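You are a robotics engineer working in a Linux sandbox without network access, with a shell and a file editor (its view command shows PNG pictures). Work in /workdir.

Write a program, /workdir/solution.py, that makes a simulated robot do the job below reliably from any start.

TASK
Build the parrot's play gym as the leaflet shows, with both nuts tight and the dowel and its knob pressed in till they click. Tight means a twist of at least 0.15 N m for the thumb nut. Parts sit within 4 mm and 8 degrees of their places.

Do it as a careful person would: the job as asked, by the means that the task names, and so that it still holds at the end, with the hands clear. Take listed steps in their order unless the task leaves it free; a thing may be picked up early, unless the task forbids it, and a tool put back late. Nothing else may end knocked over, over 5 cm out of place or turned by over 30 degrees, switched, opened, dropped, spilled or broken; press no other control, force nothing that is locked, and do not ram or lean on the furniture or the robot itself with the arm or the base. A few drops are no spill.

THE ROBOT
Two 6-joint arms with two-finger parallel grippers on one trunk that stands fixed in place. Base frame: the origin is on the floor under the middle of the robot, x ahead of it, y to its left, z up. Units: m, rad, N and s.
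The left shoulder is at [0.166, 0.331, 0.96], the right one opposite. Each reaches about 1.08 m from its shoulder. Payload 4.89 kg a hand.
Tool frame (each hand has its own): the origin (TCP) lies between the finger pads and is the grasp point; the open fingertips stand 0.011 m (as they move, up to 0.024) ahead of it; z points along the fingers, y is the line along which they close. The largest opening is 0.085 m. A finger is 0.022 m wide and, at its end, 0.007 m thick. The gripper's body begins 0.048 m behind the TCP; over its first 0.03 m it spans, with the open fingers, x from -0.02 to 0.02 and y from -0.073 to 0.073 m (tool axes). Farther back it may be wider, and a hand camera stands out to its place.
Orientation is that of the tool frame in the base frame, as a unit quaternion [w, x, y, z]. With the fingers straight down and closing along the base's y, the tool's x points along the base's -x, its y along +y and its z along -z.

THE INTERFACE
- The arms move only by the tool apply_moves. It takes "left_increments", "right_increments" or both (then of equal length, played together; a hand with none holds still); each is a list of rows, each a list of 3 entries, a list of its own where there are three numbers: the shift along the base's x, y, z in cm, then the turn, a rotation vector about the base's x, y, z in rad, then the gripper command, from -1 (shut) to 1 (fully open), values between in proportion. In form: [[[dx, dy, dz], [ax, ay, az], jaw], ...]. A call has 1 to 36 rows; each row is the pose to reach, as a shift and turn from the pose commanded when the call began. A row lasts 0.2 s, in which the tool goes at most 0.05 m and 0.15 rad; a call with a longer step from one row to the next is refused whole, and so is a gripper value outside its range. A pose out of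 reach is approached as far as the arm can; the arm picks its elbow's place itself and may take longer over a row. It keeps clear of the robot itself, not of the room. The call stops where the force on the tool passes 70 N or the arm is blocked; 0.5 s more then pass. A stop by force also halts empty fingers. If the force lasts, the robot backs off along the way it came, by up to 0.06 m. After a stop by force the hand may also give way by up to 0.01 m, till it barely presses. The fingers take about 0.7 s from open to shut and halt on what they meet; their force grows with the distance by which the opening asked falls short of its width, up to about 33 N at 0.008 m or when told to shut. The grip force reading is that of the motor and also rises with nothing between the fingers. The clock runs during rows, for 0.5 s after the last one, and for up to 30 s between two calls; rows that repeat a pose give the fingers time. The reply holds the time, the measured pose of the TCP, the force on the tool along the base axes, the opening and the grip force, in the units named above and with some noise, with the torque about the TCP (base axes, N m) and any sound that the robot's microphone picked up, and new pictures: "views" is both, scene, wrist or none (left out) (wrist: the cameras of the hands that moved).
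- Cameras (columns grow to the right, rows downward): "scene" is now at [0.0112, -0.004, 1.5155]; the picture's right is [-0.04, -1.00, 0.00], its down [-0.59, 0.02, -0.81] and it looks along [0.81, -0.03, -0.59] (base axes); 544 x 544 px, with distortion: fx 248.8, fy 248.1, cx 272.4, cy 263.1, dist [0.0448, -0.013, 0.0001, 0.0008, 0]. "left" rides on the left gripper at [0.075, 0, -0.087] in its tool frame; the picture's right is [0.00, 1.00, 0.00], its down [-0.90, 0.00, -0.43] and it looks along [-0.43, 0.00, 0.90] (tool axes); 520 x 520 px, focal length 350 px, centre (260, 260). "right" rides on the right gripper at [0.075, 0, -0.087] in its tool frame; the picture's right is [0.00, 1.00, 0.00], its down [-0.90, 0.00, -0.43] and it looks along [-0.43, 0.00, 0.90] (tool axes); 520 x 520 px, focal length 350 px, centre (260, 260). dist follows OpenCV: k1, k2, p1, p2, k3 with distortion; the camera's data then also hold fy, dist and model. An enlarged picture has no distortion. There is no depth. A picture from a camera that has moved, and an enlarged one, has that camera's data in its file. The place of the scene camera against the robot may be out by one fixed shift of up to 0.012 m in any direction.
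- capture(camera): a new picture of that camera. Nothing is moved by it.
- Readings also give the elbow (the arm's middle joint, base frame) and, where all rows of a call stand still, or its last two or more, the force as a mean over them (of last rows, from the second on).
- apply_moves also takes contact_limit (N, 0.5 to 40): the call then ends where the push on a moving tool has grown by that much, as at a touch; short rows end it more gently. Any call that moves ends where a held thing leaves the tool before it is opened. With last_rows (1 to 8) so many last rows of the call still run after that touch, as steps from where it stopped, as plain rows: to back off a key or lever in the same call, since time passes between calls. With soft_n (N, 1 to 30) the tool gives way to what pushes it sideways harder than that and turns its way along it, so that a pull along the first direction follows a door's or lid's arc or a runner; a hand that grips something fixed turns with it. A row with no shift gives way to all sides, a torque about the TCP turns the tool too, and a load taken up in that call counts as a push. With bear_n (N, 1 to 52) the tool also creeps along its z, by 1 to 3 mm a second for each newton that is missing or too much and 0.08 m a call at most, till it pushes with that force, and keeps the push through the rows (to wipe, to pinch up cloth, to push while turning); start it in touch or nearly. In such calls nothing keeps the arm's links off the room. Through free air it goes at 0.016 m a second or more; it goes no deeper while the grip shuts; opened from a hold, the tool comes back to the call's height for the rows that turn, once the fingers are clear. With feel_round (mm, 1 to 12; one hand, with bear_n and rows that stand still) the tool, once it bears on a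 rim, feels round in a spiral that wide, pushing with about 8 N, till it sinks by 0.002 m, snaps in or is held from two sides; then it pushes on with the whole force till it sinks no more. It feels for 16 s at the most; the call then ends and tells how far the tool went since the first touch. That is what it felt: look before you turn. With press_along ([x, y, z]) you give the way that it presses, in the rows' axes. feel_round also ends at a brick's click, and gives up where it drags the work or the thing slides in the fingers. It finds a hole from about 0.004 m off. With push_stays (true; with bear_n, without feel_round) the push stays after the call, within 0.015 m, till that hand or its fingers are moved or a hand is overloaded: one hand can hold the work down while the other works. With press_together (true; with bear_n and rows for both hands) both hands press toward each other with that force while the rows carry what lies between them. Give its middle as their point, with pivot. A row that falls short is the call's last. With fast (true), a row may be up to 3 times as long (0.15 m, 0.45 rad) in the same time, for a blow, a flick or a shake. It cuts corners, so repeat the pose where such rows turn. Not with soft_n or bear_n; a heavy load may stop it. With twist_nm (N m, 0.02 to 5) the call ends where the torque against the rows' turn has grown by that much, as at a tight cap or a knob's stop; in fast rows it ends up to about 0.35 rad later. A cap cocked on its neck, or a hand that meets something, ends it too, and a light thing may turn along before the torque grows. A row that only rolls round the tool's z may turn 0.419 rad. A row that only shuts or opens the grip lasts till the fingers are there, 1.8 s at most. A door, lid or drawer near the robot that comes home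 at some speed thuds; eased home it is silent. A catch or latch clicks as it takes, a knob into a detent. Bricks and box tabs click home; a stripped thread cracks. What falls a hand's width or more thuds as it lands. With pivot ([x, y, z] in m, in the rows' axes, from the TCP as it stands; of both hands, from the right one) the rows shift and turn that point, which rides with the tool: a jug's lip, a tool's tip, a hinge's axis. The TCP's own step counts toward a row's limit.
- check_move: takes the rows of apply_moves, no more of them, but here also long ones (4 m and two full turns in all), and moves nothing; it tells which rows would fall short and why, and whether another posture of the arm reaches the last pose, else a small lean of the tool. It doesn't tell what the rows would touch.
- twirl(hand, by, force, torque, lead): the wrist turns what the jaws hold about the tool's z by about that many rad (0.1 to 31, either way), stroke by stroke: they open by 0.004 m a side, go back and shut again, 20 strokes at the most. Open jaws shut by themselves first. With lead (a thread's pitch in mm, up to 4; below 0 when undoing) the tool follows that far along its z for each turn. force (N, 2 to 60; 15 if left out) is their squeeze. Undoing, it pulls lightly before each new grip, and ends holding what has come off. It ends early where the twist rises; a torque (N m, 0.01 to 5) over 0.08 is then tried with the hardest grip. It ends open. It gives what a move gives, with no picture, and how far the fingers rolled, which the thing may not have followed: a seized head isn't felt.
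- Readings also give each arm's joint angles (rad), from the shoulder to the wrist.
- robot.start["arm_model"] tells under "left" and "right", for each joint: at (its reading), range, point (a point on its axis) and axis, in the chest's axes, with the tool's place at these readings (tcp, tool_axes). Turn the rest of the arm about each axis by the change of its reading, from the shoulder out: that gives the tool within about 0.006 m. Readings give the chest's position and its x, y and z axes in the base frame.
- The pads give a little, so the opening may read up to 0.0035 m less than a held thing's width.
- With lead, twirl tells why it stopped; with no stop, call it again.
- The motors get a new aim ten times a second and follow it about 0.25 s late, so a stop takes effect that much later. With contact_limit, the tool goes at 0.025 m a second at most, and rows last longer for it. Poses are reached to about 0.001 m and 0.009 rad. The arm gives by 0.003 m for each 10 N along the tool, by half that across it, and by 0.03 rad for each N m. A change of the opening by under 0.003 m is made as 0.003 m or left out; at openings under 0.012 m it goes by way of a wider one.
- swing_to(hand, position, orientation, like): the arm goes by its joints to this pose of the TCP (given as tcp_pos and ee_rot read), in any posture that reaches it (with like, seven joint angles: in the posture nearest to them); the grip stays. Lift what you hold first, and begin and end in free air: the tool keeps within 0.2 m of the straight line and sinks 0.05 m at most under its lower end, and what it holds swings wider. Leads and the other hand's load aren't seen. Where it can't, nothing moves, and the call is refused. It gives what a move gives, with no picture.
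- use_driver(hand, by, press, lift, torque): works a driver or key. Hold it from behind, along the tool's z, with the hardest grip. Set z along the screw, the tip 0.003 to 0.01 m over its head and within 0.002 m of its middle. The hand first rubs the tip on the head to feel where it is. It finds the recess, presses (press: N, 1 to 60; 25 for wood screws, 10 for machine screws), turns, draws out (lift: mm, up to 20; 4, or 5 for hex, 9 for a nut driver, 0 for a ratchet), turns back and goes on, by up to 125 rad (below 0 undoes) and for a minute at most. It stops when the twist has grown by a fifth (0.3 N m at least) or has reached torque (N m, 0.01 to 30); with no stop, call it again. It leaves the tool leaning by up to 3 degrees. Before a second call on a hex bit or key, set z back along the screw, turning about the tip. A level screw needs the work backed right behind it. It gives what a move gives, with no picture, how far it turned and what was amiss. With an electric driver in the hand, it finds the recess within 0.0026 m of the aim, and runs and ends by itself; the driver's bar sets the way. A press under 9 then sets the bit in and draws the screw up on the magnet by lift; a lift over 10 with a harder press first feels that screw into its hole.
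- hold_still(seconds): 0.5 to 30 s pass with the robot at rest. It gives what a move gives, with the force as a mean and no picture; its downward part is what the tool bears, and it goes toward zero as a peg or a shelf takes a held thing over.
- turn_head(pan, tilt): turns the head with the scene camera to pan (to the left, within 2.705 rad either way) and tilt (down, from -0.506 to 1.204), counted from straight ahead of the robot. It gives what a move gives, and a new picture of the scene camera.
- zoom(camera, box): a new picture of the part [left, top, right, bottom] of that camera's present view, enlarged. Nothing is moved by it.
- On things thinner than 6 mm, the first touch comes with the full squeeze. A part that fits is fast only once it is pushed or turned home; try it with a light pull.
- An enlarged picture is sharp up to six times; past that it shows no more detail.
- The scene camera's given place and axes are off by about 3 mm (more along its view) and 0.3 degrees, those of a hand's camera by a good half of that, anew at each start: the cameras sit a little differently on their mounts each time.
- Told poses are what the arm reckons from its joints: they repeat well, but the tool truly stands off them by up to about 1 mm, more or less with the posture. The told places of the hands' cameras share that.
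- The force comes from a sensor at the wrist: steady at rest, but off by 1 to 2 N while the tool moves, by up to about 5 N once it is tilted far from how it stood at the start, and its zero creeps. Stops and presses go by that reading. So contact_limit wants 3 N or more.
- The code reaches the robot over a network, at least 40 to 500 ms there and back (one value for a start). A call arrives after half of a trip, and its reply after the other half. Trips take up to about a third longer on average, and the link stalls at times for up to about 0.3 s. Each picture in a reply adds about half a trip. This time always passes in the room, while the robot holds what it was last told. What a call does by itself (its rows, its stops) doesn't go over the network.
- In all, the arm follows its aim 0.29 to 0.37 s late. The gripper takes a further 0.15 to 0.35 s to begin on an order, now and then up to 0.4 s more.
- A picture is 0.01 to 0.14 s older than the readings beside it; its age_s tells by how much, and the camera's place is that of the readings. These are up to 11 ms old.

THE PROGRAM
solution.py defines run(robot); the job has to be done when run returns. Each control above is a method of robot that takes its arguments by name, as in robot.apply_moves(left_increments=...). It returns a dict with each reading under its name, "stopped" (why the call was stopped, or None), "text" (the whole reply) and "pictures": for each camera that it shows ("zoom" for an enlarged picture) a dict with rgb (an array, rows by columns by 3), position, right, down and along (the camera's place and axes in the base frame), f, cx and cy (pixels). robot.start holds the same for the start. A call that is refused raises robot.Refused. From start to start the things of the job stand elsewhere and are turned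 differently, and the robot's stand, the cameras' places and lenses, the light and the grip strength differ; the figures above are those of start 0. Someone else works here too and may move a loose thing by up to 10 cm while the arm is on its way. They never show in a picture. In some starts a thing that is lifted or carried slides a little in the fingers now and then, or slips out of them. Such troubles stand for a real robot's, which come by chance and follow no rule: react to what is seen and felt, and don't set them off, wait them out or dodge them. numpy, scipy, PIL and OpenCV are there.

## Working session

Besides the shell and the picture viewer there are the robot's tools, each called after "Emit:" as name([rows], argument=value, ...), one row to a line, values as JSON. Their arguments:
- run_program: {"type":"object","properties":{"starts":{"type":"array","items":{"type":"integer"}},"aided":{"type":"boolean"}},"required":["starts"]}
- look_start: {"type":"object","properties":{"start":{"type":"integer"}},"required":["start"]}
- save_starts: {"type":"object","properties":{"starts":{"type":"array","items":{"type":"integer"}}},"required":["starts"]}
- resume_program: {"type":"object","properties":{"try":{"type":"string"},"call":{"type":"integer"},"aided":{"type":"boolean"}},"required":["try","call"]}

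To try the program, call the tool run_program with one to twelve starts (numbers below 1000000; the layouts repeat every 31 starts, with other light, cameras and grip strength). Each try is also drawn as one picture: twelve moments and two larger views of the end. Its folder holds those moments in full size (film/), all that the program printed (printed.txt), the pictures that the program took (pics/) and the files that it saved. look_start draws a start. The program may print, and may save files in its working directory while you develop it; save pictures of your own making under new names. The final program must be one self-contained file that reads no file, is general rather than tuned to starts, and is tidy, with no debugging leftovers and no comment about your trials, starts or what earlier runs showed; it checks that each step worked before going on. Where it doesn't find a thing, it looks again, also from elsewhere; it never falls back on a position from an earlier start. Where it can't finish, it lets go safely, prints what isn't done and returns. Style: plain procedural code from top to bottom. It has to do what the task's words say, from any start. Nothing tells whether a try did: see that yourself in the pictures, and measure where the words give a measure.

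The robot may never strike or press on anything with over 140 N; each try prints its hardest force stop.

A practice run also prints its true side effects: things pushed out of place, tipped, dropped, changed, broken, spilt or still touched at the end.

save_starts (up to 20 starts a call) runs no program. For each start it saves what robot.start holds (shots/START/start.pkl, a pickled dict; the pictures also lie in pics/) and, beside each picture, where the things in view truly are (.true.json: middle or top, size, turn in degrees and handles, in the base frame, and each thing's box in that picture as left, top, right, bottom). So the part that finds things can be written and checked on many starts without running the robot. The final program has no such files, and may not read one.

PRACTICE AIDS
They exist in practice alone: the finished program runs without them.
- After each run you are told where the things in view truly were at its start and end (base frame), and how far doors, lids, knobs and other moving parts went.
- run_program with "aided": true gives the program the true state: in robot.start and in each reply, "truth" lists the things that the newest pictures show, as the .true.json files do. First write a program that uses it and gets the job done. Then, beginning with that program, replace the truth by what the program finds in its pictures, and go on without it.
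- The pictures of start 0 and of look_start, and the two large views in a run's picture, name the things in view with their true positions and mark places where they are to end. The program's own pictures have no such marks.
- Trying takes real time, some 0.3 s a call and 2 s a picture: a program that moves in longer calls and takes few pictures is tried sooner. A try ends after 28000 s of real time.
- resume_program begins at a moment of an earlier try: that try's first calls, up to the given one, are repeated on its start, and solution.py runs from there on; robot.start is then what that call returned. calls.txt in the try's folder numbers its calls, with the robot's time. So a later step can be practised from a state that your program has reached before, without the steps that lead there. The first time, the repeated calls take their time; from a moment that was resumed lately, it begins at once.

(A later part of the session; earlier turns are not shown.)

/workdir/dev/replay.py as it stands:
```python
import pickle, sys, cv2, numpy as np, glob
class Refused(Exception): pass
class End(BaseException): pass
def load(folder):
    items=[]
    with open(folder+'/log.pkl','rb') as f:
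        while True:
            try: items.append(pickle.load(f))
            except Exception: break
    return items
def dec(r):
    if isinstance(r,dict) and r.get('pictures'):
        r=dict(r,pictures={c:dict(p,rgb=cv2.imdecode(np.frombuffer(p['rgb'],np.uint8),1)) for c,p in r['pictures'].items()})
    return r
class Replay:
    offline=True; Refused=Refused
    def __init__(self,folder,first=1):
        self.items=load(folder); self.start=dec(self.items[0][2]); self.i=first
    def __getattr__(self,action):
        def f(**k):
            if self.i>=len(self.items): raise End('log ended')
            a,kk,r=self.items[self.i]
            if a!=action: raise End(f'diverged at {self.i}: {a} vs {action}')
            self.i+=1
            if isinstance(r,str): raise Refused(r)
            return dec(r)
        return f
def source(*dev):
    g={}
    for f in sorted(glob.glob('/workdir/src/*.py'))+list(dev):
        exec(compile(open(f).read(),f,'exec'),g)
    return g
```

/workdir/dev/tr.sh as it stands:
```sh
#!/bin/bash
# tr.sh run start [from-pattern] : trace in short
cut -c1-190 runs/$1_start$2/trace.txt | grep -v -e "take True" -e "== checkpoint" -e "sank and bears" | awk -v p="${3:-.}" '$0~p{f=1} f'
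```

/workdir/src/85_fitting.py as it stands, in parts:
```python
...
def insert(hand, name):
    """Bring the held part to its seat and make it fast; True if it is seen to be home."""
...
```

```bash
cd /workdir && dev/tr.sh 018 6 | cut -c1-150 | head -230
```

```text
[28 67s] plan EARLY front cup right c4.0 t30 a16 undr s0.780 -> t30 a15 undr s0.504 STAGE(700.0 -75.0 741.1 y0.0 l0.0) grip [-5. -1. 44.] (11s)
[30 105s]  sight front cup True d(1.2 0.6 0.0 | 0.0 0.0 0.0) ERR(-0.1 1.0 1.1 t0)
[36 118s]  in hand 0.76 0.78 0.81 d(0.2 -0.4 -0.0 | -0.0 -0.0 0.0) ERR(-0.6 0.6 1.4 t0) 
[38 121s]  in hand 0.90 0.86 d(0.5 -0.1 -0.0 | -0.0 0.0 -0.0) ERR(-0.2 0.5 0.7 t0) 
[39 125s]  lower short -0.1 dF [0.3 0.2 0.4] stopped
[41 128s] plan right post left c2.4 t40 a5 undr s0.517 -> t40 a-1 undr s0.772  grip [-16.   0.  69.] (0s)
[44 137s]  sight right post True d(-1.1 -0.1 0.0 | 0.0 0.0 -0.5) ERR(-0.3 0.3 1.1 t0)
[50 152s]  in hand 0.79 0.63 0.82 d(0.4 0.4 0.0 | 0.0 -0.0 -0.0) ERR(-0.4 0.2 -0.3 t0) 
[50 152s]  base True d(-2.1 -0.1 0.0 | 0.0 0.0 0.1) ERR(-2.8 0.4 1.6 t0)
[52 155s]  in hand 0.85 0.87 d(-0.2 0.0 -0.0 | -0.0 0.0 -0.0) ERR(-0.5 -0.4 -0.4 t0) 
[53 159s]  lower short 13.6 dF [ 1.2 -0.3  2.6] stopped
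[54 161s]  bear 10 {} d(-1.0 0.0 -0.4 | 0.1 -0.7 0.0) F[ 2.4  2.3 10.1] T[-0.07 -0.25 -0.09] o21.9 short 13.4
[55 165s]   text: the left tool went since the first touch: [0.0015, 0.0007, -0.0139]
[55 165s]  bear 12 {'feel_round': 4} d(1.8 0.6 -13.7 | -0.9 1.9 0.5) F[0.3 0.6 0.5] T[-0.11  0.04 -0.03] o21.9 short -0.8
[58 169s]  base True d(-0.3 -0.1 0.0 | 0.0 0.0 -0.2) ERR(-2.2 0.6 1.6 t0)
[58 169s]  inspect True 0.88 (rival 0.90) d(0.8 -0.2 0.3 | 0.0 -0.3 0.2) ERR(-2.2 0.6 2.1 t0)
[58 169s] plan left post left c1.0 t10 a5 undr s0.721 -> t10 a-1 undr s0.763  grip [ -1.   0. 145.] (0s)
[60 176s]  sight left post True d(0.0 -0.2 0.0 | 0.0 0.0 -0.2) ERR(-0.6 -0.5 1.1 t0)
[66 191s]  in hand 0.84 0.85 0.89 d(0.1 -0.2 -0.0 | -0.1 0.0 -0.0) ERR(-0.1 0.1 0.7 t0) 
[66 191s]  base True d(1.5 -0.2 0.0 | 0.0 0.0 -0.0) ERR(-0.7 0.4 1.6 t0)
[68 194s]  in hand 0.93 0.91 d(0.1 0.2 -0.0 | 0.1 0.0 -0.0) ERR(-0.0 0.2 -0.1 t0) 
[69 198s]  lower short 12.6 dF [ 0.   0.  -0.7] stopped
[70 200s]  bear 10 {} d(0.1 -0.6 -13.8 | 0.4 -0.0 -0.1) F[1.1 1.4 9.2] T[-0.09  0.01 -0.01] o21.9 short -1.2
[75 207s]  inspect True 0.94 (rival 0.85) d(3.4 -0.1 1.5 | -0.1 -1.6 -0.0) ERR(-0.6 -0.1 2.1 t0)
[75 207s] plan perch left c3.7 t21 a-75 undr s0.508 -> t21 a-72 undr s0.780  grip [-3. 61. 31.] (0s)
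[77 212s]  sight perch True d(0.2 -0.2 0.0 | 0.0 0.0 -0.1) ERR(-0.2 0.2 1.1 t0)
[83 230s]  in hand 0.94 0.93 d(0.1 0.5 0.0 | -0.0 -0.0 -0.2) ERR(-0.4 0.8 1.1 t0) 
[83 230s]  base True d(0.9 1.2 0.0 | 0.0 0.0 -0.1) ERR(0.1 1.3 1.6 t0)
[85 233s]  in hand 0.92 0.94 d(0.0 0.1 0.0 | -0.0 -0.0 -0.0) ERR(0.4 0.3 0.4 t0) 
[86 239s]  lower short 0.4 dF [-0.1  1.   1.9] stopped
[89 242s]  inspect True 0.87 (rival 0.79) d(0.2 -0.3 0.7 | 0.3 0.2 -0.2) ERR(0.1 0.9 1.1 t0)
[89 242s] plan left nut right c4.3 t0 a0 undr s0.756 -> t0 a0 undr s0.680 STAGE(675.0 75.0 741.1 y0.0 l0.0) grip [ 0.  0. 27.] (11s)
[92 264s]  sight left nut True d(0.2 0.5 0.0 | 0.0 0.0 0.0) true?
[98 277s]  in hand 0.63 0.42 0.58 d(0.4 -0.1 0.0 | 0.0 0.0 -0.0) true? 
[100 280s]  in hand 0.81 0.86 d(0.3 -0.4 0.0 | 0.0 -0.0 -0.0) true? 
[101 284s]  lower short -0.1 dF [-0.3  0.1  0.8] stopped
[103 287s] plan left nut left c3.1 t10 a-15 undr s0.548 -> t10 a14 undr s0.780  grip [-5. -1. 30.] (1s)
[106 297s]  sight left nut True d(-0.7 -0.6 0.0 | 0.0 0.0 0.0) true?
[112 310s]  in hand 0.56 0.79 0.86 d(0.0 0.5 0.5 | -0.0 -0.0 -0.0) true? 
[112 310s]  base True d(-1.0 -1.1 0.0 | 0.0 0.0 0.1) ERR(-0.9 -0.0 1.6 t0)
[114 313s]  in hand 0.88 0.88 d(0.1 0.4 0.0 | -0.0 -0.0 0.0) true? 
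[115 317s]  lower short 6.1 dF [-1.5  0.   0.1] stopped
[190 550s]   twist drop 0.23
[190 550s]  tight after 75 calls F[-0.5  0.3 -0.7] T[-0.05 -0.09  0.02] o36.4 short 0.0
[193 554s]  base True d(0.8 0.4 0.0 | 0.0 0.0 -0.1) ERR(-0.0 0.3 1.6 t0)
[193 554s]  inspect True 1.00 (rival 0.37) d(0.3 0.1 0.3 | -0.1 -0.0 0.0) true?
[193 554s] plan right nut right c3.3 t20 a-2 undr s0.701 -> t20 a59 undr s0.763  grip [-3. -4. 30.] (1s)
[196 564s]  sight right nut True d(0.2 0.6 0.0 | 0.0 0.0 0.0) true?
[202 577s]  in hand 0.53 0.29 0.62 d(0.2 -0.1 0.0 | 0.0 -0.0 0.0) true? ALT d(-1.3 -2.7 2.0 | -2.3 1.4 0.0)
[204 581s]  in hand 0.63 0.60 0.69 d(0.3 -0.1 0.0 | 0.0 0.0 0.0) true? 
[205 585s]  lower short 6.0 dF [ 0.1 -0.1  1. ] stopped
[276 815s]   twist drop 0.32
[276 815s]  tight after 71 calls F[ 0.7  0.6 -1.2] T[-0.08  0.   -0.03] o35.5 short 0.0
[279 818s]  inspect True 0.95 (rival 0.23) d(0.2 -0.2 0.5 | -0.1 0.1 0.0) true?
[279 818s] plan left ladder side left c1.0 t10 a5 undr s0.683 -> t10 a-1 undr s0.680  grip [ 7.  0. 82.] (2s)
[282 830s]  sight left ladder side True d(-0.2 0.2 0.0 | 0.0 0.0 0.0) ERR(0.1 0.5 1.1 t0)
[288 844s]  in hand 0.86 0.77 d(0.3 -0.4 0.0 | -0.0 0.0 0.0) ERR(-0.3 0.2 0.5 t0) 
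[290 847s]  in hand 0.90 0.81 d(-0.0 0.1 0.0 | 0.0 0.0 -0.0) ERR(-0.3 0.2 1.0 t0) 
[291 852s]  lower short -1.0 dF [ 0.1 -0.6  1. ] stopped
[294 855s]  inspect True 0.94 (rival 0.79) d(-0.1 -0.1 -1.4 | -0.1 0.3 -0.2) ERR(-0.4 -0.5 2.1 t0)
[294 855s] plan right ladder side left c1.1 t20 a5 undr s0.624 -> t20 a-1 undr s0.640  grip [-22.   0.  59.] (1s)
[296 860s]  sight right ladder side True d(-0.4 -0.2 0.0 | 0.0 0.0 0.0) ERR(-0.7 -0.5 1.1 t0)
[302 874s]  in hand 0.91 0.86 d(0.8 0.2 0.0 | 0.0 -0.0 -0.0) ERR(-0.1 0.5 0.3 t0) 
[304 877s]  in hand 0.90 0.90 d(0.2 0.0 -0.0 | 0.0 -0.0 -0.0) ERR(-0.0 0.5 1.3 t0) 
[305 881s]  lower short 8.2 dF [-0.6  0.7  0.3] stopped
[306 884s]  bear 10 {} d(0.0 -0.2 -9.3 | -0.0 -0.2 0.1) F[-1.7  2.4  9. ] T[-0.09 -0.1   0.06] o12.1 short -1.1
[310 889s]  inspect True 0.95 (rival 0.80) d(0.2 0.2 -1.5 | -0.1 -0.5 -0.1) ERR(0.2 0.1 2.1 t0)
[310 889s] plan red rung left c1.2 t0 a0 undr s0.489 -> t0 a0 undr s0.678  grip [ 0.  0. 17.] (0s)
[312 894s]  sight red rung True d(-0.3 -0.9 0.0 | 0.0 0.0 0.1) ERR(-0.1 0.1 1.6 t0)
[318 906s]  in hand 0.89 0.81 d(0.0 0.4 -0.0 | 0.0 -0.0 -0.0) ERR(-0.0 -0.4 1.1 t0) 
[320 909s]  in hand 0.90 0.90 d(-0.0 -0.0 -0.0 | -0.0 -0.0 0.0) ERR(-0.1 -0.3 0.9 t0) 
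[321 915s]  lower short -0.9 dF [0.2 0.  1.5] stopped
[324 918s]  inspect True 0.99 (rival 0.56) d(0.8 -0.6 -1.0 | 0.1 0.0 0.2) ERR(-0.3 0.4 2.1 t0)
[324 918s] plan yellow rung left c1.0 t0 a0 undr s0.637 -> t0 a0 undr s0.712  grip [ 0.  0. 17.] (0s)
[326 924s]  sight yellow rung True d(-1.1 -0.4 0.0 | 0.0 0.0 -0.0) ERR(0.0 0.3 1.6 t0)
[332 938s]  in hand 0.91 0.91 d(-0.2 -0.1 0.0 | -0.0 0.0 0.0) ERR(0.7 -0.7 0.5 t1) 
[334 940s]  in hand 0.92 0.93 d(-0.0 0.0 0.0 | -0.0 0.0 0.0) ERR(0.3 -0.7 1.0 t0) 
[335 946s]  lower short -0.9 dF [0.3 0.2 1.2] stopped
[338 949s]  inspect True 0.96 (rival 0.80) d(0.5 -0.3 -0.6 | 0.2 0.2 0.1) ERR(-0.2 0.1 2.1 t0)
[338 949s] plan green rung left c1.1 t0 a0 undr s0.572 -> t0 a0 undr s0.746  grip [ 0.  0. 17.] (0s)
[340 953s]  sight green rung True d(-3.6 -3.5 0.0 | 0.0 0.0 5.4) ERR(0.4 -0.3 1.6 t0)
[346 966s]  in hand 0.90 0.84 d(0.1 0.0 0.0 | 0.0 0.0 -0.1) ERR(0.8 -0.1 0.4 t0) 
[348 969s]  in hand 0.91 0.83 d(-0.0 0.1 0.0 | 0.0 0.0 -0.0) ERR(0.7 -0.3 0.7 t0) 
[349 975s]  lower short -1.0 dF [-0.4  0.5  0.7] stopped
[352 978s]  inspect True 0.98 (rival 0.76) d(0.3 -0.6 -0.9 | 0.2 0.2 -0.0) ERR(0.2 0.4 2.1 t1)
[352 978s] plan blue rung left c2.4 t13 a93 undr s0.525 -> t13 a-1 undr s0.724  grip [-5. -0. 20.] (0s)
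[354 984s]  sight blue rung True d(-0.8 -0.6 0.0 | 0.0 0.0 0.0) ERR(-0.4 -0.7 1.6 t0)
[360 998s]  in hand 0.85 0.86 d(-0.4 0.1 -0.1 | -0.0 0.0 -0.0) ERR(0.2 -0.7 1.2 t0) 
[362 1001s]  in hand 0.87 0.89 d(-0.1 -0.0 0.0 | -0.0 0.0 -0.0) ERR(0.4 -0.6 0.7 t0) 
[363 1007s]  lower short -1.1 dF [-1.6  0.7  0.2] stopped
[366 1011s]  inspect True 0.93 (rival 0.76) d(-0.3 -0.3 -1.1 | -0.1 -0.4 0.0) ERR(-0.3 -0.3 2.1 t1)
[366 1011s] plan dowel left c2.4 t30 a5 undr s0.615 -> t30 a-1 undr s0.650  grip [-10.  -0.  39.] (2s)
[368 1021s]  sight dowel True d(-0.5 0.1 0.0 | 0.0 0.0 0.0) true?
[374 1035s]  in hand 0.88 0.35 d(1.4 -0.2 0.0 | -0.0 -0.0 -0.0) true? 
[374 1035s]  base True d(-1.2 0.6 0.0 | 0.0 0.0 0.0) ERR(-1.4 0.7 1.6 t0)
[376 1038s]  in hand 0.83 0.83 0.82 d(0.1 -0.0 0.0 | -0.0 -0.0 -0.0) true? 
[377 1043s]  lower short 7.5 dF [ 2.2 -1.4 -1.9] stopped
[378 1045s]  bear 16 {} d(-0.4 -0.1 -4.9 | 0.1 -0.6 0.1) F[-0.6  2.2 15.2] T[-0.08 -0.18 -0.04] o10.0 short 2.7
[379 1048s]  bear 6 {} d(0.3 0.0 0.0 | 0.1 0.4 0.0) F[ 1.3 -1.1  5.5] T[-0.18 -0.32 -0.04] o10.0 short 2.7
[387 1072s]   text: heard: snap
[387 1072s]  bear 25 {} d(1.2 0.5 -4.3 | 0.5 -1.2 0.1) F[-1.2  0.3 24.8] T[-0.05 -0.22 -0.02] o0.0 
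[388 1075s]  bear 6 {} d(-0.9 -0.5 0.5 | -0.3 0.7 -0.0) F[0.8 0.6 6.1] T[-0.13 -0.11 -0.07] o0.0 
[391 1078s]  base True d(1.1 -0.0 -0.0 | 0.0 0.0 -0.3) ERR(-0.2 0.7 1.6 t0)
[391 1078s]  inspect True 0.88 (rival 0.67) d(-0.4 -0.4 -0.5 | -0.5 -0.0 0.0) true?
[391 1078s] plan blue block right c2.7 t30 a-15 undr s0.612 -> t30 a89 undr s0.688  grip [ 0. -3. 29.] (0s)
[393 1083s]  sight blue block True d(0.8 0.7 0.0 | 0.0 0.0 0.3) ERR(0.8 0.6 1.1 t0)
[399 1097s]  in hand 0.95 0.94 d(-0.0 -0.1 -0.0 | -0.0 -0.0 -0.0) ERR(0.0 1.0 1.3 t0) 
[399 1097s]  base True d(0.1 -0.4 -0.0 | 0.0 0.0 0.3) ERR(-0.1 0.2 1.6 t0)
[399 1097s]  mate dowel d(-0.1 0.0 0.0 | -0.0 -0.0 -0.0) lean 0.03
[401 1100s]  in hand 0.95 0.94 d(-0.0 -0.1 -0.0 | -0.0 -0.0 0.0) ERR(-0.3 1.1 0.7 t0) 
[403 1106s]  bear 8 {} d(0.0 0.4 -22.8 | 0.0 0.0 0.0) F[-0.2  0.4 -1.4] T[ 0.   -0.07  0.02] o32.0 short 88.5
[403 1106s]  threaded True calls 2 F[-0.2  0.4 -1.4] T[ 0.   -0.07  0.02] o32.0 short 88.5 of 112.5
[404 1113s]  lower short -0.5 dF [-0.3  0.4  1.3] stopped
[407 1118s]  inspect True 0.97 (rival 0.46) d(-0.0 0.0 -1.1 | -0.1 -0.0 0.1) ERR(-0.6 0.8 1.6 t0)
[407 1118s] plan orange wheel right c3.5 t30 a2 undr s0.554 -> t30 a-1 undr s0.647  grip [-3.  0. 28.] (4s)
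[409 1126s]  sight orange wheel True d(-0.3 0.2 0.0 | 0.0 0.0 0.0) ERR(-0.1 0.8 1.1 t0)
[415 1139s]  in hand 0.93 0.61 d(-2.3 -0.4 -0.1 | -0.0 0.0 0.0) ERR(-0.1 0.8 1.1 t0) 
[415 1139s]  mate dowel d(-0.0 -0.0 0.0 | 0.5 -0.0 0.0) lean 0.51
[417 1142s]  in hand 0.91 0.91 d(-0.5 -0.0 -0.0 | -0.0 -0.0 -0.0) ERR(-0.9 0.5 1.7 t0) 
[418 1147s]  threaded True calls 1 F[ 0.4  1.  -1. ] T[-0.14 -0.04 -0.07] o35.2 short 82.8 of 94.5
[419 1154s]  lower short -0.5 dF [0.  0.2 0.7] stopped
[422 1158s]  inspect True 0.97 (rival 0.52) d(0.1 -0.2 0.1 | 0.1 -0.2 -0.0) ERR(-1.4 0.5 1.6 t0)
[422 1158s] plan purple hexagon left c3.3 t30 a-16 undr s0.762 -> t30 a-31 undr s0.639  grip [-3.  2. 30.] (1s)
[425 1172s]  sight purple hexagon True d(0.0 0.0 0.0 | 0.0 0.0 0.3) ERR(-0.7 0.0 1.1 t0)
[431 1186s]  in hand 0.93 0.92 d(0.4 -0.4 0.0 | 0.0 0.0 -0.0) ERR(-0.0 0.3 0.9 t0) 
[431 1186s]  mate dowel d(-0.0 -0.1 0.0 | -0.0 0.0 -0.0) lean 0.03
[433 1189s]  in hand 0.93 0.93 d(0.1 -0.1 0.0 | 0.0 0.0 -0.0) ERR(-0.0 0.2 1.0 t0) 
[435 1195s]  bear 8 {} d(0.2 0.2 -22.4 | -0.0 -0.1 0.0) F[-0.2 -0.1  0.2] T[0.03 0.01 0.04] o34.8 short 52.9
[435 1195s]  threaded True calls 2 F[-0.2 -0.1  0.2] T[0.03 0.01 0.04] o34.8 short 52.9 of 78.5
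[436 1200s]  lower short -0.4 dF [-0.5  0.   1. ] stopped
[439 1204s]  inspect True 0.92 (rival 0.39) d(-0.4 -0.4 -0.6 | 0.5 0.7 -0.1) ERR(-0.7 0.9 1.6 t0)
[439 1204s] plan yellow wheel right c2.0 t0 a0 undr s0.520 -> t0 a0 undr s0.753  grip [ 0.  0. 28.] (11s)
[442 1226s]  sight yellow wheel True d(0.3 -0.1 0.0 | 0.0 0.0 0.0) ERR(0.4 0.3 1.1 t0)
[448 1239s]  in hand 0.90 0.90 d(0.6 -0.4 0.0 | 0.0 -0.0 -0.0) ERR(-0.3 0.1 1.3 t0) 
[448 1239s]  base True d(1.0 -0.7 0.0 | 0.0 0.0 -0.1) ERR(-0.0 0.5 1.6 t0)
[450 1242s]  in hand 0.90 0.90 d(0.0 -0.1 0.0 | 0.0 -0.0 0.0) ERR(-0.1 -0.0 1.8 t0) 
[451 1246s]  threaded True calls 1 F[0.2 0.4 0. ] T[-0.06  0.02  0.  ] o35.2 short 49.7 of 60.5
[452 1252s]  lower short -0.3 dF [-0.1 -0.1  1.3] stopped
[455 1256s]  inspect True 0.85 (rival 0.75) d(0.3 -0.1 0.1 | -0.1 0.0 -0.0) ERR(-0.6 0.1 1.6 t0)
[455 1256s] plan red block right c1.5 t0 a0 undr s0.570 -> t0 a0 undr s0.757  grip [ 0.  0. 29.] (1s)
[457 1261s]  sight red block True d(0.5 -0.0 0.0 | 0.0 0.0 -1.0) ERR(0.1 0.4 1.1 t0)
[463 1273s]  in hand 0.80 0.79 0.93 d(0.2 -0.4 -0.0 | 0.0 0.0 0.0) ERR(-0.1 0.4 1.1 t0) ALT d(1.5 -0.2 -1.9 | -0.0 -2.1 0.1)
[465 1276s]  in hand 0.77 0.86 d(0.2 -0.0 -0.9 | 0.0 0.0 -0.0) ERR(-0.1 0.0 0.3 t0) 
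[466 1280s]  threaded True calls 1 F[ 0.5  0.4 -0.2] T[-0.07  0.07  0.01] o32.0 short 33.1 of 44.5
[467 1285s]  lower short -1.1 dF [-0.1  0.1  1.2] stopped
[470 1288s]  inspect True 0.93 (rival 0.38) d(-0.2 -0.2 -1.0 | -0.0 -0.5 0.2) ERR(0.2 0.4 1.6 t0)
[470 1288s] plan green knob right c1.1 t0 a0 undr s0.480 -> t0 a0 undr s0.763  grip [ 0.  0. 28.] (0s)
[472 1294s]  sight green knob True d(1.3 -0.3 0.0 | 0.0 0.0 0.0) true?
[478 1307s]  in hand 0.86 0.83 d(-0.0 -0.3 -0.0 | 0.0 -0.0 0.0) true? 
[480 1309s]  in hand 0.86 0.86 d(-0.1 -0.1 -0.0 | 0.0 -0.0 0.0) true? 
[481 1313s]  threaded True calls 1 F[ 0.4  0.4 -0.2] T[-0.08  0.06  0.01] o24.0 short 9.3 of 14.0
[482 1316s]  lower short 0.6 dF [0.1 0.3 1.3] stopped
[488 1329s]   text: heard: snap
[488 1329s]  bear 25 {} d(0.5 0.4 -1.7 | 0.4 -1.1 -0.1) F[-0.7 -0.1 25.4] T[-0.12 -0.16 -0.04] o0.0 
[489 1332s]  bear 6 {} d(-0.4 -0.3 0.3 | -0.3 0.8 -0.0) F[0.2 0.5 6.2] T[-0.14  0.03 -0.03] o0.0 
[492 1334s]  inspect True 1.00 (rival 0.49) d(0.3 0.4 -0.1 | 0.1 -0.2 -0.0) true?
[492 1334s] plan back cup right c2.1 t20 a15 undr s0.777 -> t20 a29 undr s0.665  grip [-4. -2. 48.] (0s)
[494 1339s]  sight back cup True d(0.5 0.6 0.0 | 0.0 0.0 0.0) ERR(308.1 -144.7 1.1 t0)
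[500 1354s]  in hand 0.71 0.69 0.88 d(0.6 0.0 0.0 | -0.0 -0.0 -0.0) ERR(152.7 -16.4 53.9 t0) ALT d(1.1 0.4 -0.1 | -0.5 0.7 -0.1)
[500 1354s]  base True d(0.2 0.3 0.0 | 0.0 0.0 0.2) ERR(0.3 0.7 1.6 t0)
[502 1357s]  in hand 0.76 0.77 0.83 d(0.2 -0.1 -0.0 | -0.0 0.0 -0.0) ERR(152.9 -16.6 34.1 t0) 
[503 1362s]  lower short -0.1 dF [-0.3  0.4  0.7] stopped
[506 1366s]  inspect True 0.94 (rival 0.51) d(0.2 -0.5 0.3 | -0.0 -0.2 -0.1) ERR(151.9 -16.3 17.1 t0)
[506 1366s] plan front cup right c1.7 t0 a0 undr s0.618 -> t0 a0 undr s0.689  grip [ 0.  0. 39.] (0s)
[508 1369s]  sight front cup True d(-0.2 0.4 0.0 | 0.0 0.0 0.0) ERR(-0.2 0.4 1.1 t0)
[514 1382s]  in hand 0.90 0.87 d(0.6 -0.5 0.0 | 0.0 -0.0 0.0) ERR(0.2 0.7 1.5 t0) 
[514 1382s]  base True d(0.9 -0.2 0.0 | 0.0 0.0 -0.0) ERR(0.9 0.6 1.6 t0)
[516 1384s]  in hand 0.90 0.89 d(0.0 -0.1 0.0 | 0.0 -0.0 0.0) ERR(0.3 0.6 1.4 t0) 
[517 1389s]  lower short 0.0 dF [0.  0.  0.5] stopped
[520 1393s]  inspect True 0.98 (rival 0.44) d(-0.1 -0.1 0.2 | -0.1 -0.3 0.0) ERR(-0.2 0.7 1.1 t0)
```

View /workdir/runs/018_start8/film.png

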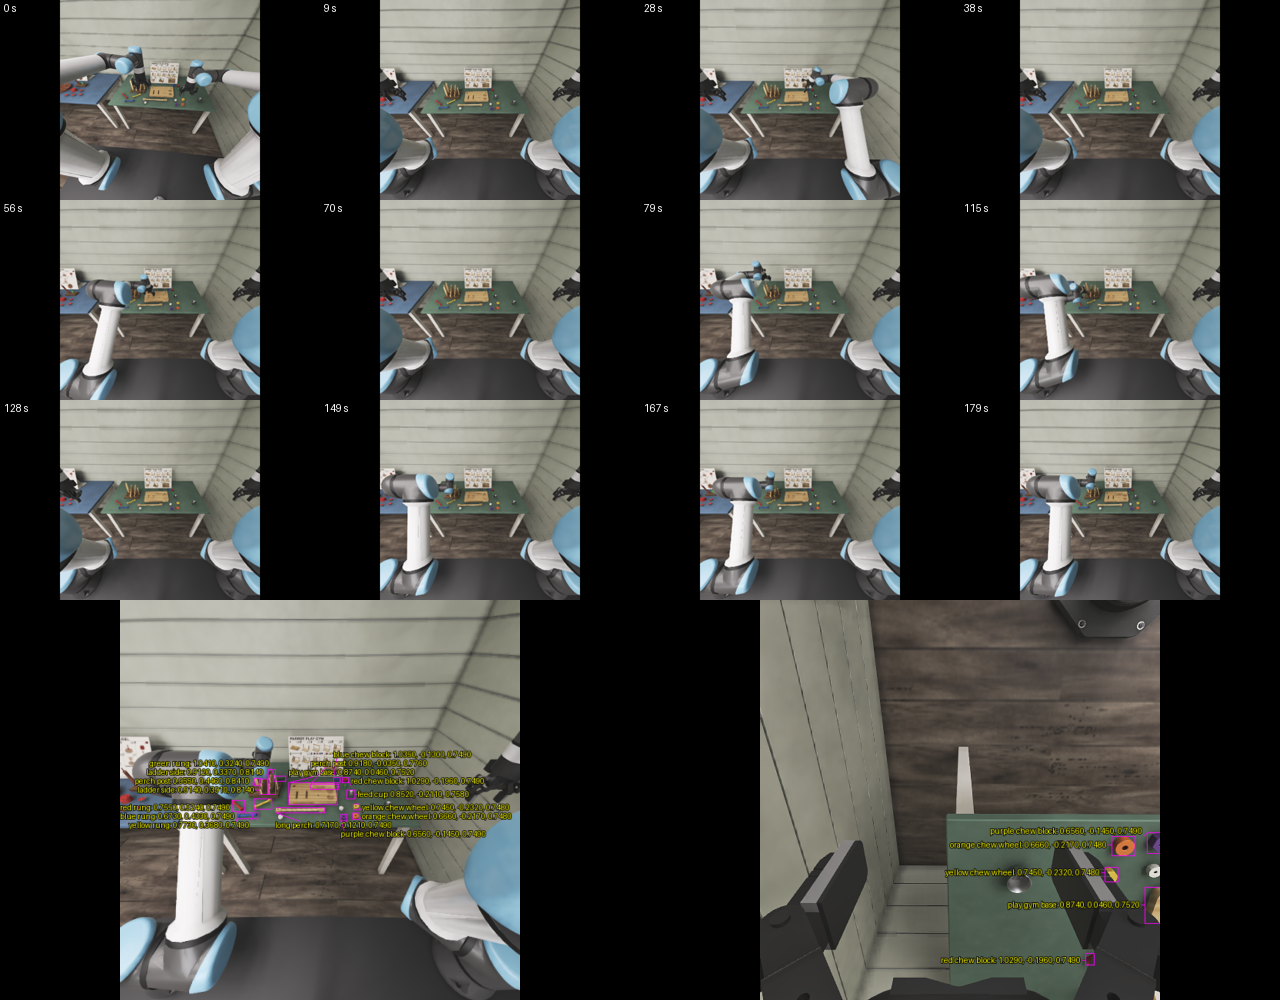

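```bash
cd /workdir && cat runs/018_start8/calls.txt | sed -n 1,70p | cut -c1-110; python - <<'E'
import sys; sys.path.insert(0,'dev')
from replay import *
it=load('runs/018_start8')
for i,(a,k,r) in enumerate(it):
    if a in('zoom','capture') : 
        p=list(dec(r)['pictures'].values())[0]
        print(i,a,k,p['rgb'].shape,round(p['f']))
E
```

```text
1 3.8 s apply_moves
2 7.5 s apply_moves
3 8.7 s turn_head
4 8.8 s zoom
5 9.7 s zoom
6 12.2 s zoom
7 18.9 s apply_moves
8 19.0 s capture
9 23.6 s apply_moves
10 23.7 s capture
11 27.9 s apply_moves
12 27.9 s capture
13 33.2 s apply_moves
14 33.3 s capture
15 38.3 s apply_moves
16 42.5 s apply_moves
17 42.5 s capture
18 46.3 s apply_moves
19 46.3 s capture
20 50.5 s apply_moves
21 50.5 s capture
22 55.9 s apply_moves
23 55.9 s capture
24 60.7 s apply_moves
25 60.7 s zoom
26 61.8 s zoom
27 61.9 s zoom
28 62.0 s zoom
29 70.1 s zoom
30 70.2 s zoom
31 70.6 s zoom
32 78.5 s apply_moves
33 78.6 s capture
34 109.5 s apply_moves
35 109.5 s capture
36 111.2 s apply_moves
37 114.1 s apply_moves
38 115.4 s apply_moves
39 117.5 s apply_moves
40 121.8 s apply_moves
41 126.7 s apply_moves
42 126.8 s zoom
43 127.3 s zoom
44 128.3 s zoom
45 134.9 s apply_moves
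46 134.9 s capture
47 141.4 s apply_moves
48 141.5 s capture
49 149.0 s apply_moves
50 149.1 s capture
51 150.7 s apply_moves
52 153.6 s apply_moves
53 154.9 s apply_moves
54 156.4 s apply_moves
55 157.9 s apply_moves
56 159.7 s apply_moves
57 159.7 s capture
58 161.4 s apply_moves
59 164.3 s apply_moves
60 165.8 s apply_moves
61 167.1 s apply_moves
62 168.6 s apply_moves
63 169.9 s apply_moves
64 170.0 s capture
65 171.7 s apply_moves
66 174.6 s apply_moves
67 176.1 s apply_moves
68 177.6 s apply_moves
69 179.1 s apply_moves
4 zoom {'camera': 'scene', 'box': [64, 62, 479, 477]} (544, 544, 3) 303
5 zoom {'camera': 'scene', 'box': [212, 216, 310, 314]} (544, 544, 3) 1249
6 zoom {'camera': 'scene', 'box': [140, 199, 239, 298]} (544, 544, 3) 1239
8 capture {'camera': 'right'} (520, 520, 3) 350
10 capture {'camera': 'right'} (520, 520, 3) 350
12 capture {'camera': 'right'} (520, 520, 3) 350
14 capture {'camera': 'right'} (520, 520, 3) 350
17 capture {'camera': 'left'} (520, 520, 3) 350
19 capture {'camera': 'left'} (520, 520, 3) 350
21 capture {'camera': 'left'} (520, 520, 3) 350
23 capture {'camera': 'left'} (520, 520, 3) 350
25 zoom {'camera': 'scene', 'box': [63, 63, 476, 476]} (544, 544, 3) 304
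26 zoom {'camera': 'scene', 'box': [285, 207, 411, 333]} (544, 544, 3) 974
27 zoom {'camera': 'scene', 'box': [199, 211, 317, 329]} (544, 544, 3) 1038
28 zoom {'camera': 'scene', 'box': [106, 203, 240, 337]} (544, 544, 3) 916
29 zoom {'camera': 'scene', 'box': [285, 207, 411, 333]} (544, 544, 3) 974
30 zoom {'camera': 'scene', 'box': [199, 211, 317, 329]} (544, 544, 3) 1038
31 zoom {'camera': 'scene', 'box': [106, 203, 240, 337]} (544, 544, 3) 916
33 capture {'camera': 'left'} (520, 520, 3) 350
35 capture {'camera': 'left'} (520, 520, 3) 350
42 zoom {'camera': 'scene', 'box': [285, 207, 411, 333]} (544, 544, 3) 974
43 zoom {'camera': 'scene', 'box': [199, 211, 317, 329]} (544, 544, 3) 1038
44 zoom {'camera': 'scene', 'box': [106, 203, 240, 337]} (544, 544, 3) 916
46 capture {'camera': 'left'} (520, 520, 3) 350
48 capture {'camera': 'left'} (520, 520, 3) 350
50 capture {'camera': 'left'} (520, 520, 3) 350
57 capture {'camera': 'left'} (520, 520, 3) 350
64 capture {'camera': 'left'} (520, 520, 3) 350
```

```bash
cd /workdir && python - <<'E'
import sys; sys.path.insert(0,'dev')
from replay import *
it=load('runs/018_start8')
def im(i): return list(dec(it[i][2])['pictures'].values())[0]['rgb'][...,::-1]
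rows=[]
for a,b in ((27,43),(28,44)):
    A,B=[cv2.GaussianBlur(im(i).astype(np.float32),(0,0),1.2) for i in (a,b)]
    d=np.abs(np.log(A+6)-np.log(B+6)).max(2)
    print(np.percentile(d,[50,90,99,99.9]))
    rows.append(np.hstack([im(a),im(b),cv2.cvtColor(np.clip(d*800,0,255).astype(np.uint8),8)]))
cv2.imwrite('dev/a.png',np.vstack(rows))
E
```

```text
[0.01314878 0.03205252 0.15216591 0.44583127]
[0.0122962  0.02838778 0.30977352 0.86347842]
```

View /workdir/dev/a.png

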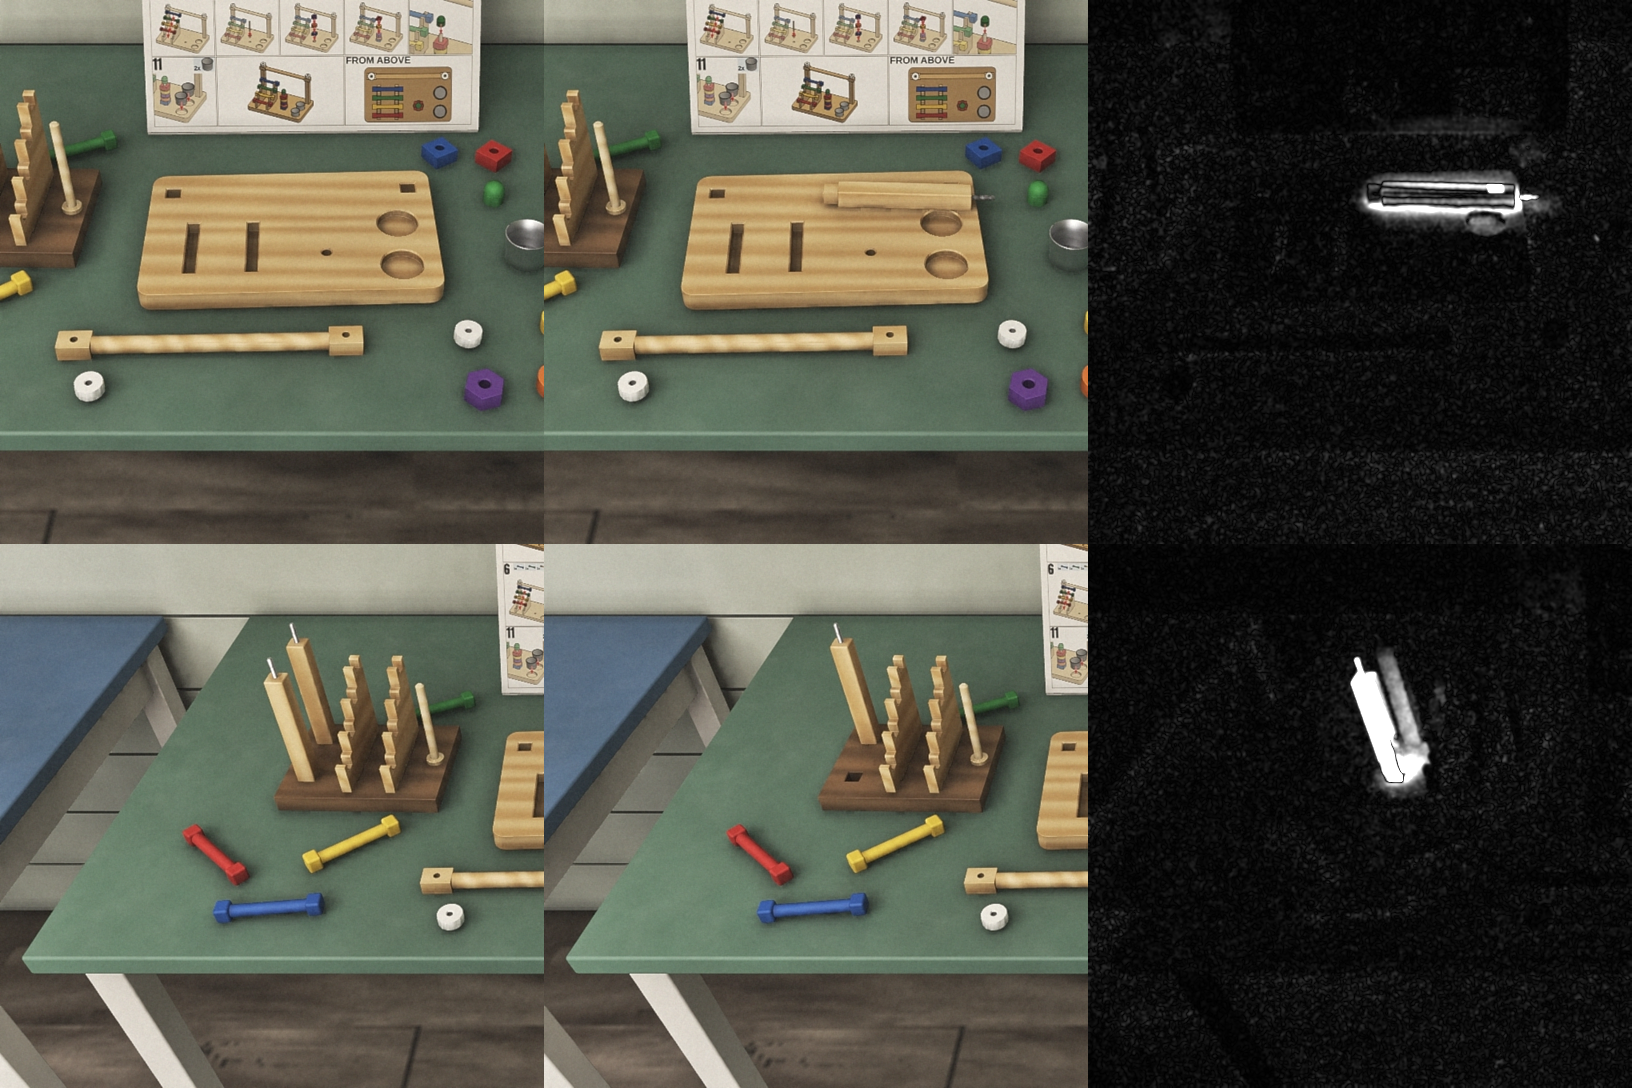

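```bash
cd /workdir && for f in runs/*/trace.txt; do n=$(grep -c "take True" $f); echo "$f takes=$n $(grep -n -e 'slipped' $f | cut -c1-100 | tr '\n' ';')"; done; grep -h "in hand" runs/*/trace.txt | awk '{ if (match($0,/d\(([-0-9.]+) ([-0-9.]+) ([-0-9.]+)/,m)) { if (m[3]<-3 || m[1]>3 || m[1]<-3) print } }' | cut -c1-150
```

```text
runs/011_start0/trace.txt takes=3 
runs/012_start0/trace.txt takes=1 
runs/013_start0/trace.txt takes=0 
runs/014_start0/trace.txt takes=12 130:[350 903s] MISHAP in play the yellow wheel has slipped out of the fingers;
runs/015_start0/trace.txt takes=2 
runs/016_start0/trace.txt takes=11 93:[181 419s] MISHAP in play the dowel has slipped out of the fingers;
runs/016_start1/trace.txt takes=6 
runs/016_start2/trace.txt takes=13 
runs/017_start1/trace.txt takes=5 
runs/017_start2/trace.txt takes=4 
runs/017_start3/trace.txt takes=5 
runs/017_start4/trace.txt takes=6 
runs/017_start5/trace.txt takes=22 
runs/017_start7/trace.txt takes=21 
runs/018_start1/trace.txt takes=5 
runs/018_start2/trace.txt takes=14 
runs/018_start3/trace.txt takes=0 
runs/018_start4/trace.txt takes=3 29:[65 178s] MISHAP in play the perch has slipped out of the fingers;
runs/018_start6/trace.txt takes=22 
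runs/018_start8/trace.txt takes=1 8:[40 122s] MISHAP in play the right post has slipped out of the fingers;
[36 92s]  in hand 0.71 d(-3.4 -1.0 -5.6 | -0.6 7.3 0.1)
[38 93s]  in hand 0.83 d(6.3 0.7 -13.1 | 0.5 -3.2 0.0)
[287 721s]  in hand 0.57 0.52 0.73 d(13.6 -3.4 -21.2 | -1.7 -6.3 -0.0) true?
[56 172s]  in hand 0.82 0.92 d(0.1 -0.0 -8.8 | -0.0 -0.0 -0.0) ERR(2.5 1.3 -5.4 t0) 
```

```bash
cd /workdir && cat > dev/jumps.py <<'E'
"""true moves of things that were not being handled (aided tries)"""
import sys; sys.path.insert(0,'dev')
from replay import *
for run in sys.argv[1:]:
    it=load(run); last={}; out=[]
    for i,(a,k,r) in enumerate(it):
        if not isinstance(r,dict) or not r.get('truth'): continue
        T=r['truth']['things'] if isinstance(r['truth'],dict) else r['truth']
        for t in T:
            key=t.get('id',t['name'])
            if t['name'] in('perch post','ladder side','feed cup','thumb nut') and 'id' not in t: continue
            c=np.array(t['centre'])
            if key in last and 0.006<np.linalg.norm((c-last[key][1])[:2])<0.125 and abs(c[2]-last[key][1][2])<0.002 and c[2]<0.756:
                out.append('%s %d->%d d%s'%(key,last[key][0],i,((c-last[key][1])[:2]*1000).round()))
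            last[key]=(i,c)
    print(run,len(it),out)
E
python dev/jumps.py runs/005* runs/016* runs/017* runs/018*; python - <<'E'
import json
print(json.load(open('/workdir/shots/0/pics/000_scene.true.json'))['things'][:3])
E
```

```text
[{'name': 'play gym base', 'centre': [0.889, 0.073, 0.752], 'size': [0.32, 0.2, 0.025], 'yaw': -90.0, 'tilt': 0, 'foot_top_z': [0.74, 0.765], 'box': [208, 267, 282, 300]}, {'name': 'perch post', 'centre': [0.86, 0.479, 0.841], 'size': [0.022, 0.022, 0.193], 'yaw': -94.0, 'tilt': 0, 'foot_top_z': [0.745, 0.938], 'box': [140, 255, 157, 290]}, {'name': 'perch post', 'centre': [0.934, 0.474, 0.841], 'size': [0.022, 0.022, 0.193], 'yaw': -94.0, 'tilt': 0, 'foot_top_z': [0.745, 0.938], 'box': [148, 245, 163, 279]}]Traceback (most recent call last):
  File "/workdir/dev/jumps.py", line 5, in <module>
    it=load(run); last={}; out=[]
  File "/workdir/dev/replay.py", line 6, in load
    with open(folder+'/log.pkl','rb') as f:
         ~~~~^^^^^^^^^^^^^^^^^^^^^^^^
FileNotFoundError: [Errno 2] No such file or directory: 'runs/005_start0/log.pkl'
```

```bash
cd /workdir && python dev/jumps.py $(ls runs/*/log.pkl | xargs -n1 dirname) 2>&1 | cut -c1-330
```

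```text
runs/010_start0 29 []
runs/011_start0 70 []
runs/012_start0 107 []
runs/013_start0 26 []
runs/014_start0 176 []
runs/015_start0 65 []
runs/016_start0 240 []
runs/016_start1 118 []
runs/016_start2 265 []
runs/017_start1 249 []
runs/017_start2 100 []
runs/017_start3 186 []
runs/017_start4 185 []
runs/017_start5 512 []
runs/017_start7 517 ['blue rung 355->356 d[-27. -57.]', 'blue rung 356->357 d[-4. -7.]']
runs/018_start1 167 []
runs/018_start2 547 []
runs/018_start3 89 ['play gym base 12->13 d[ 24. -19.]']
runs/018_start4 84 []
runs/018_start6 521 []
runs/018_start8 70 []
```

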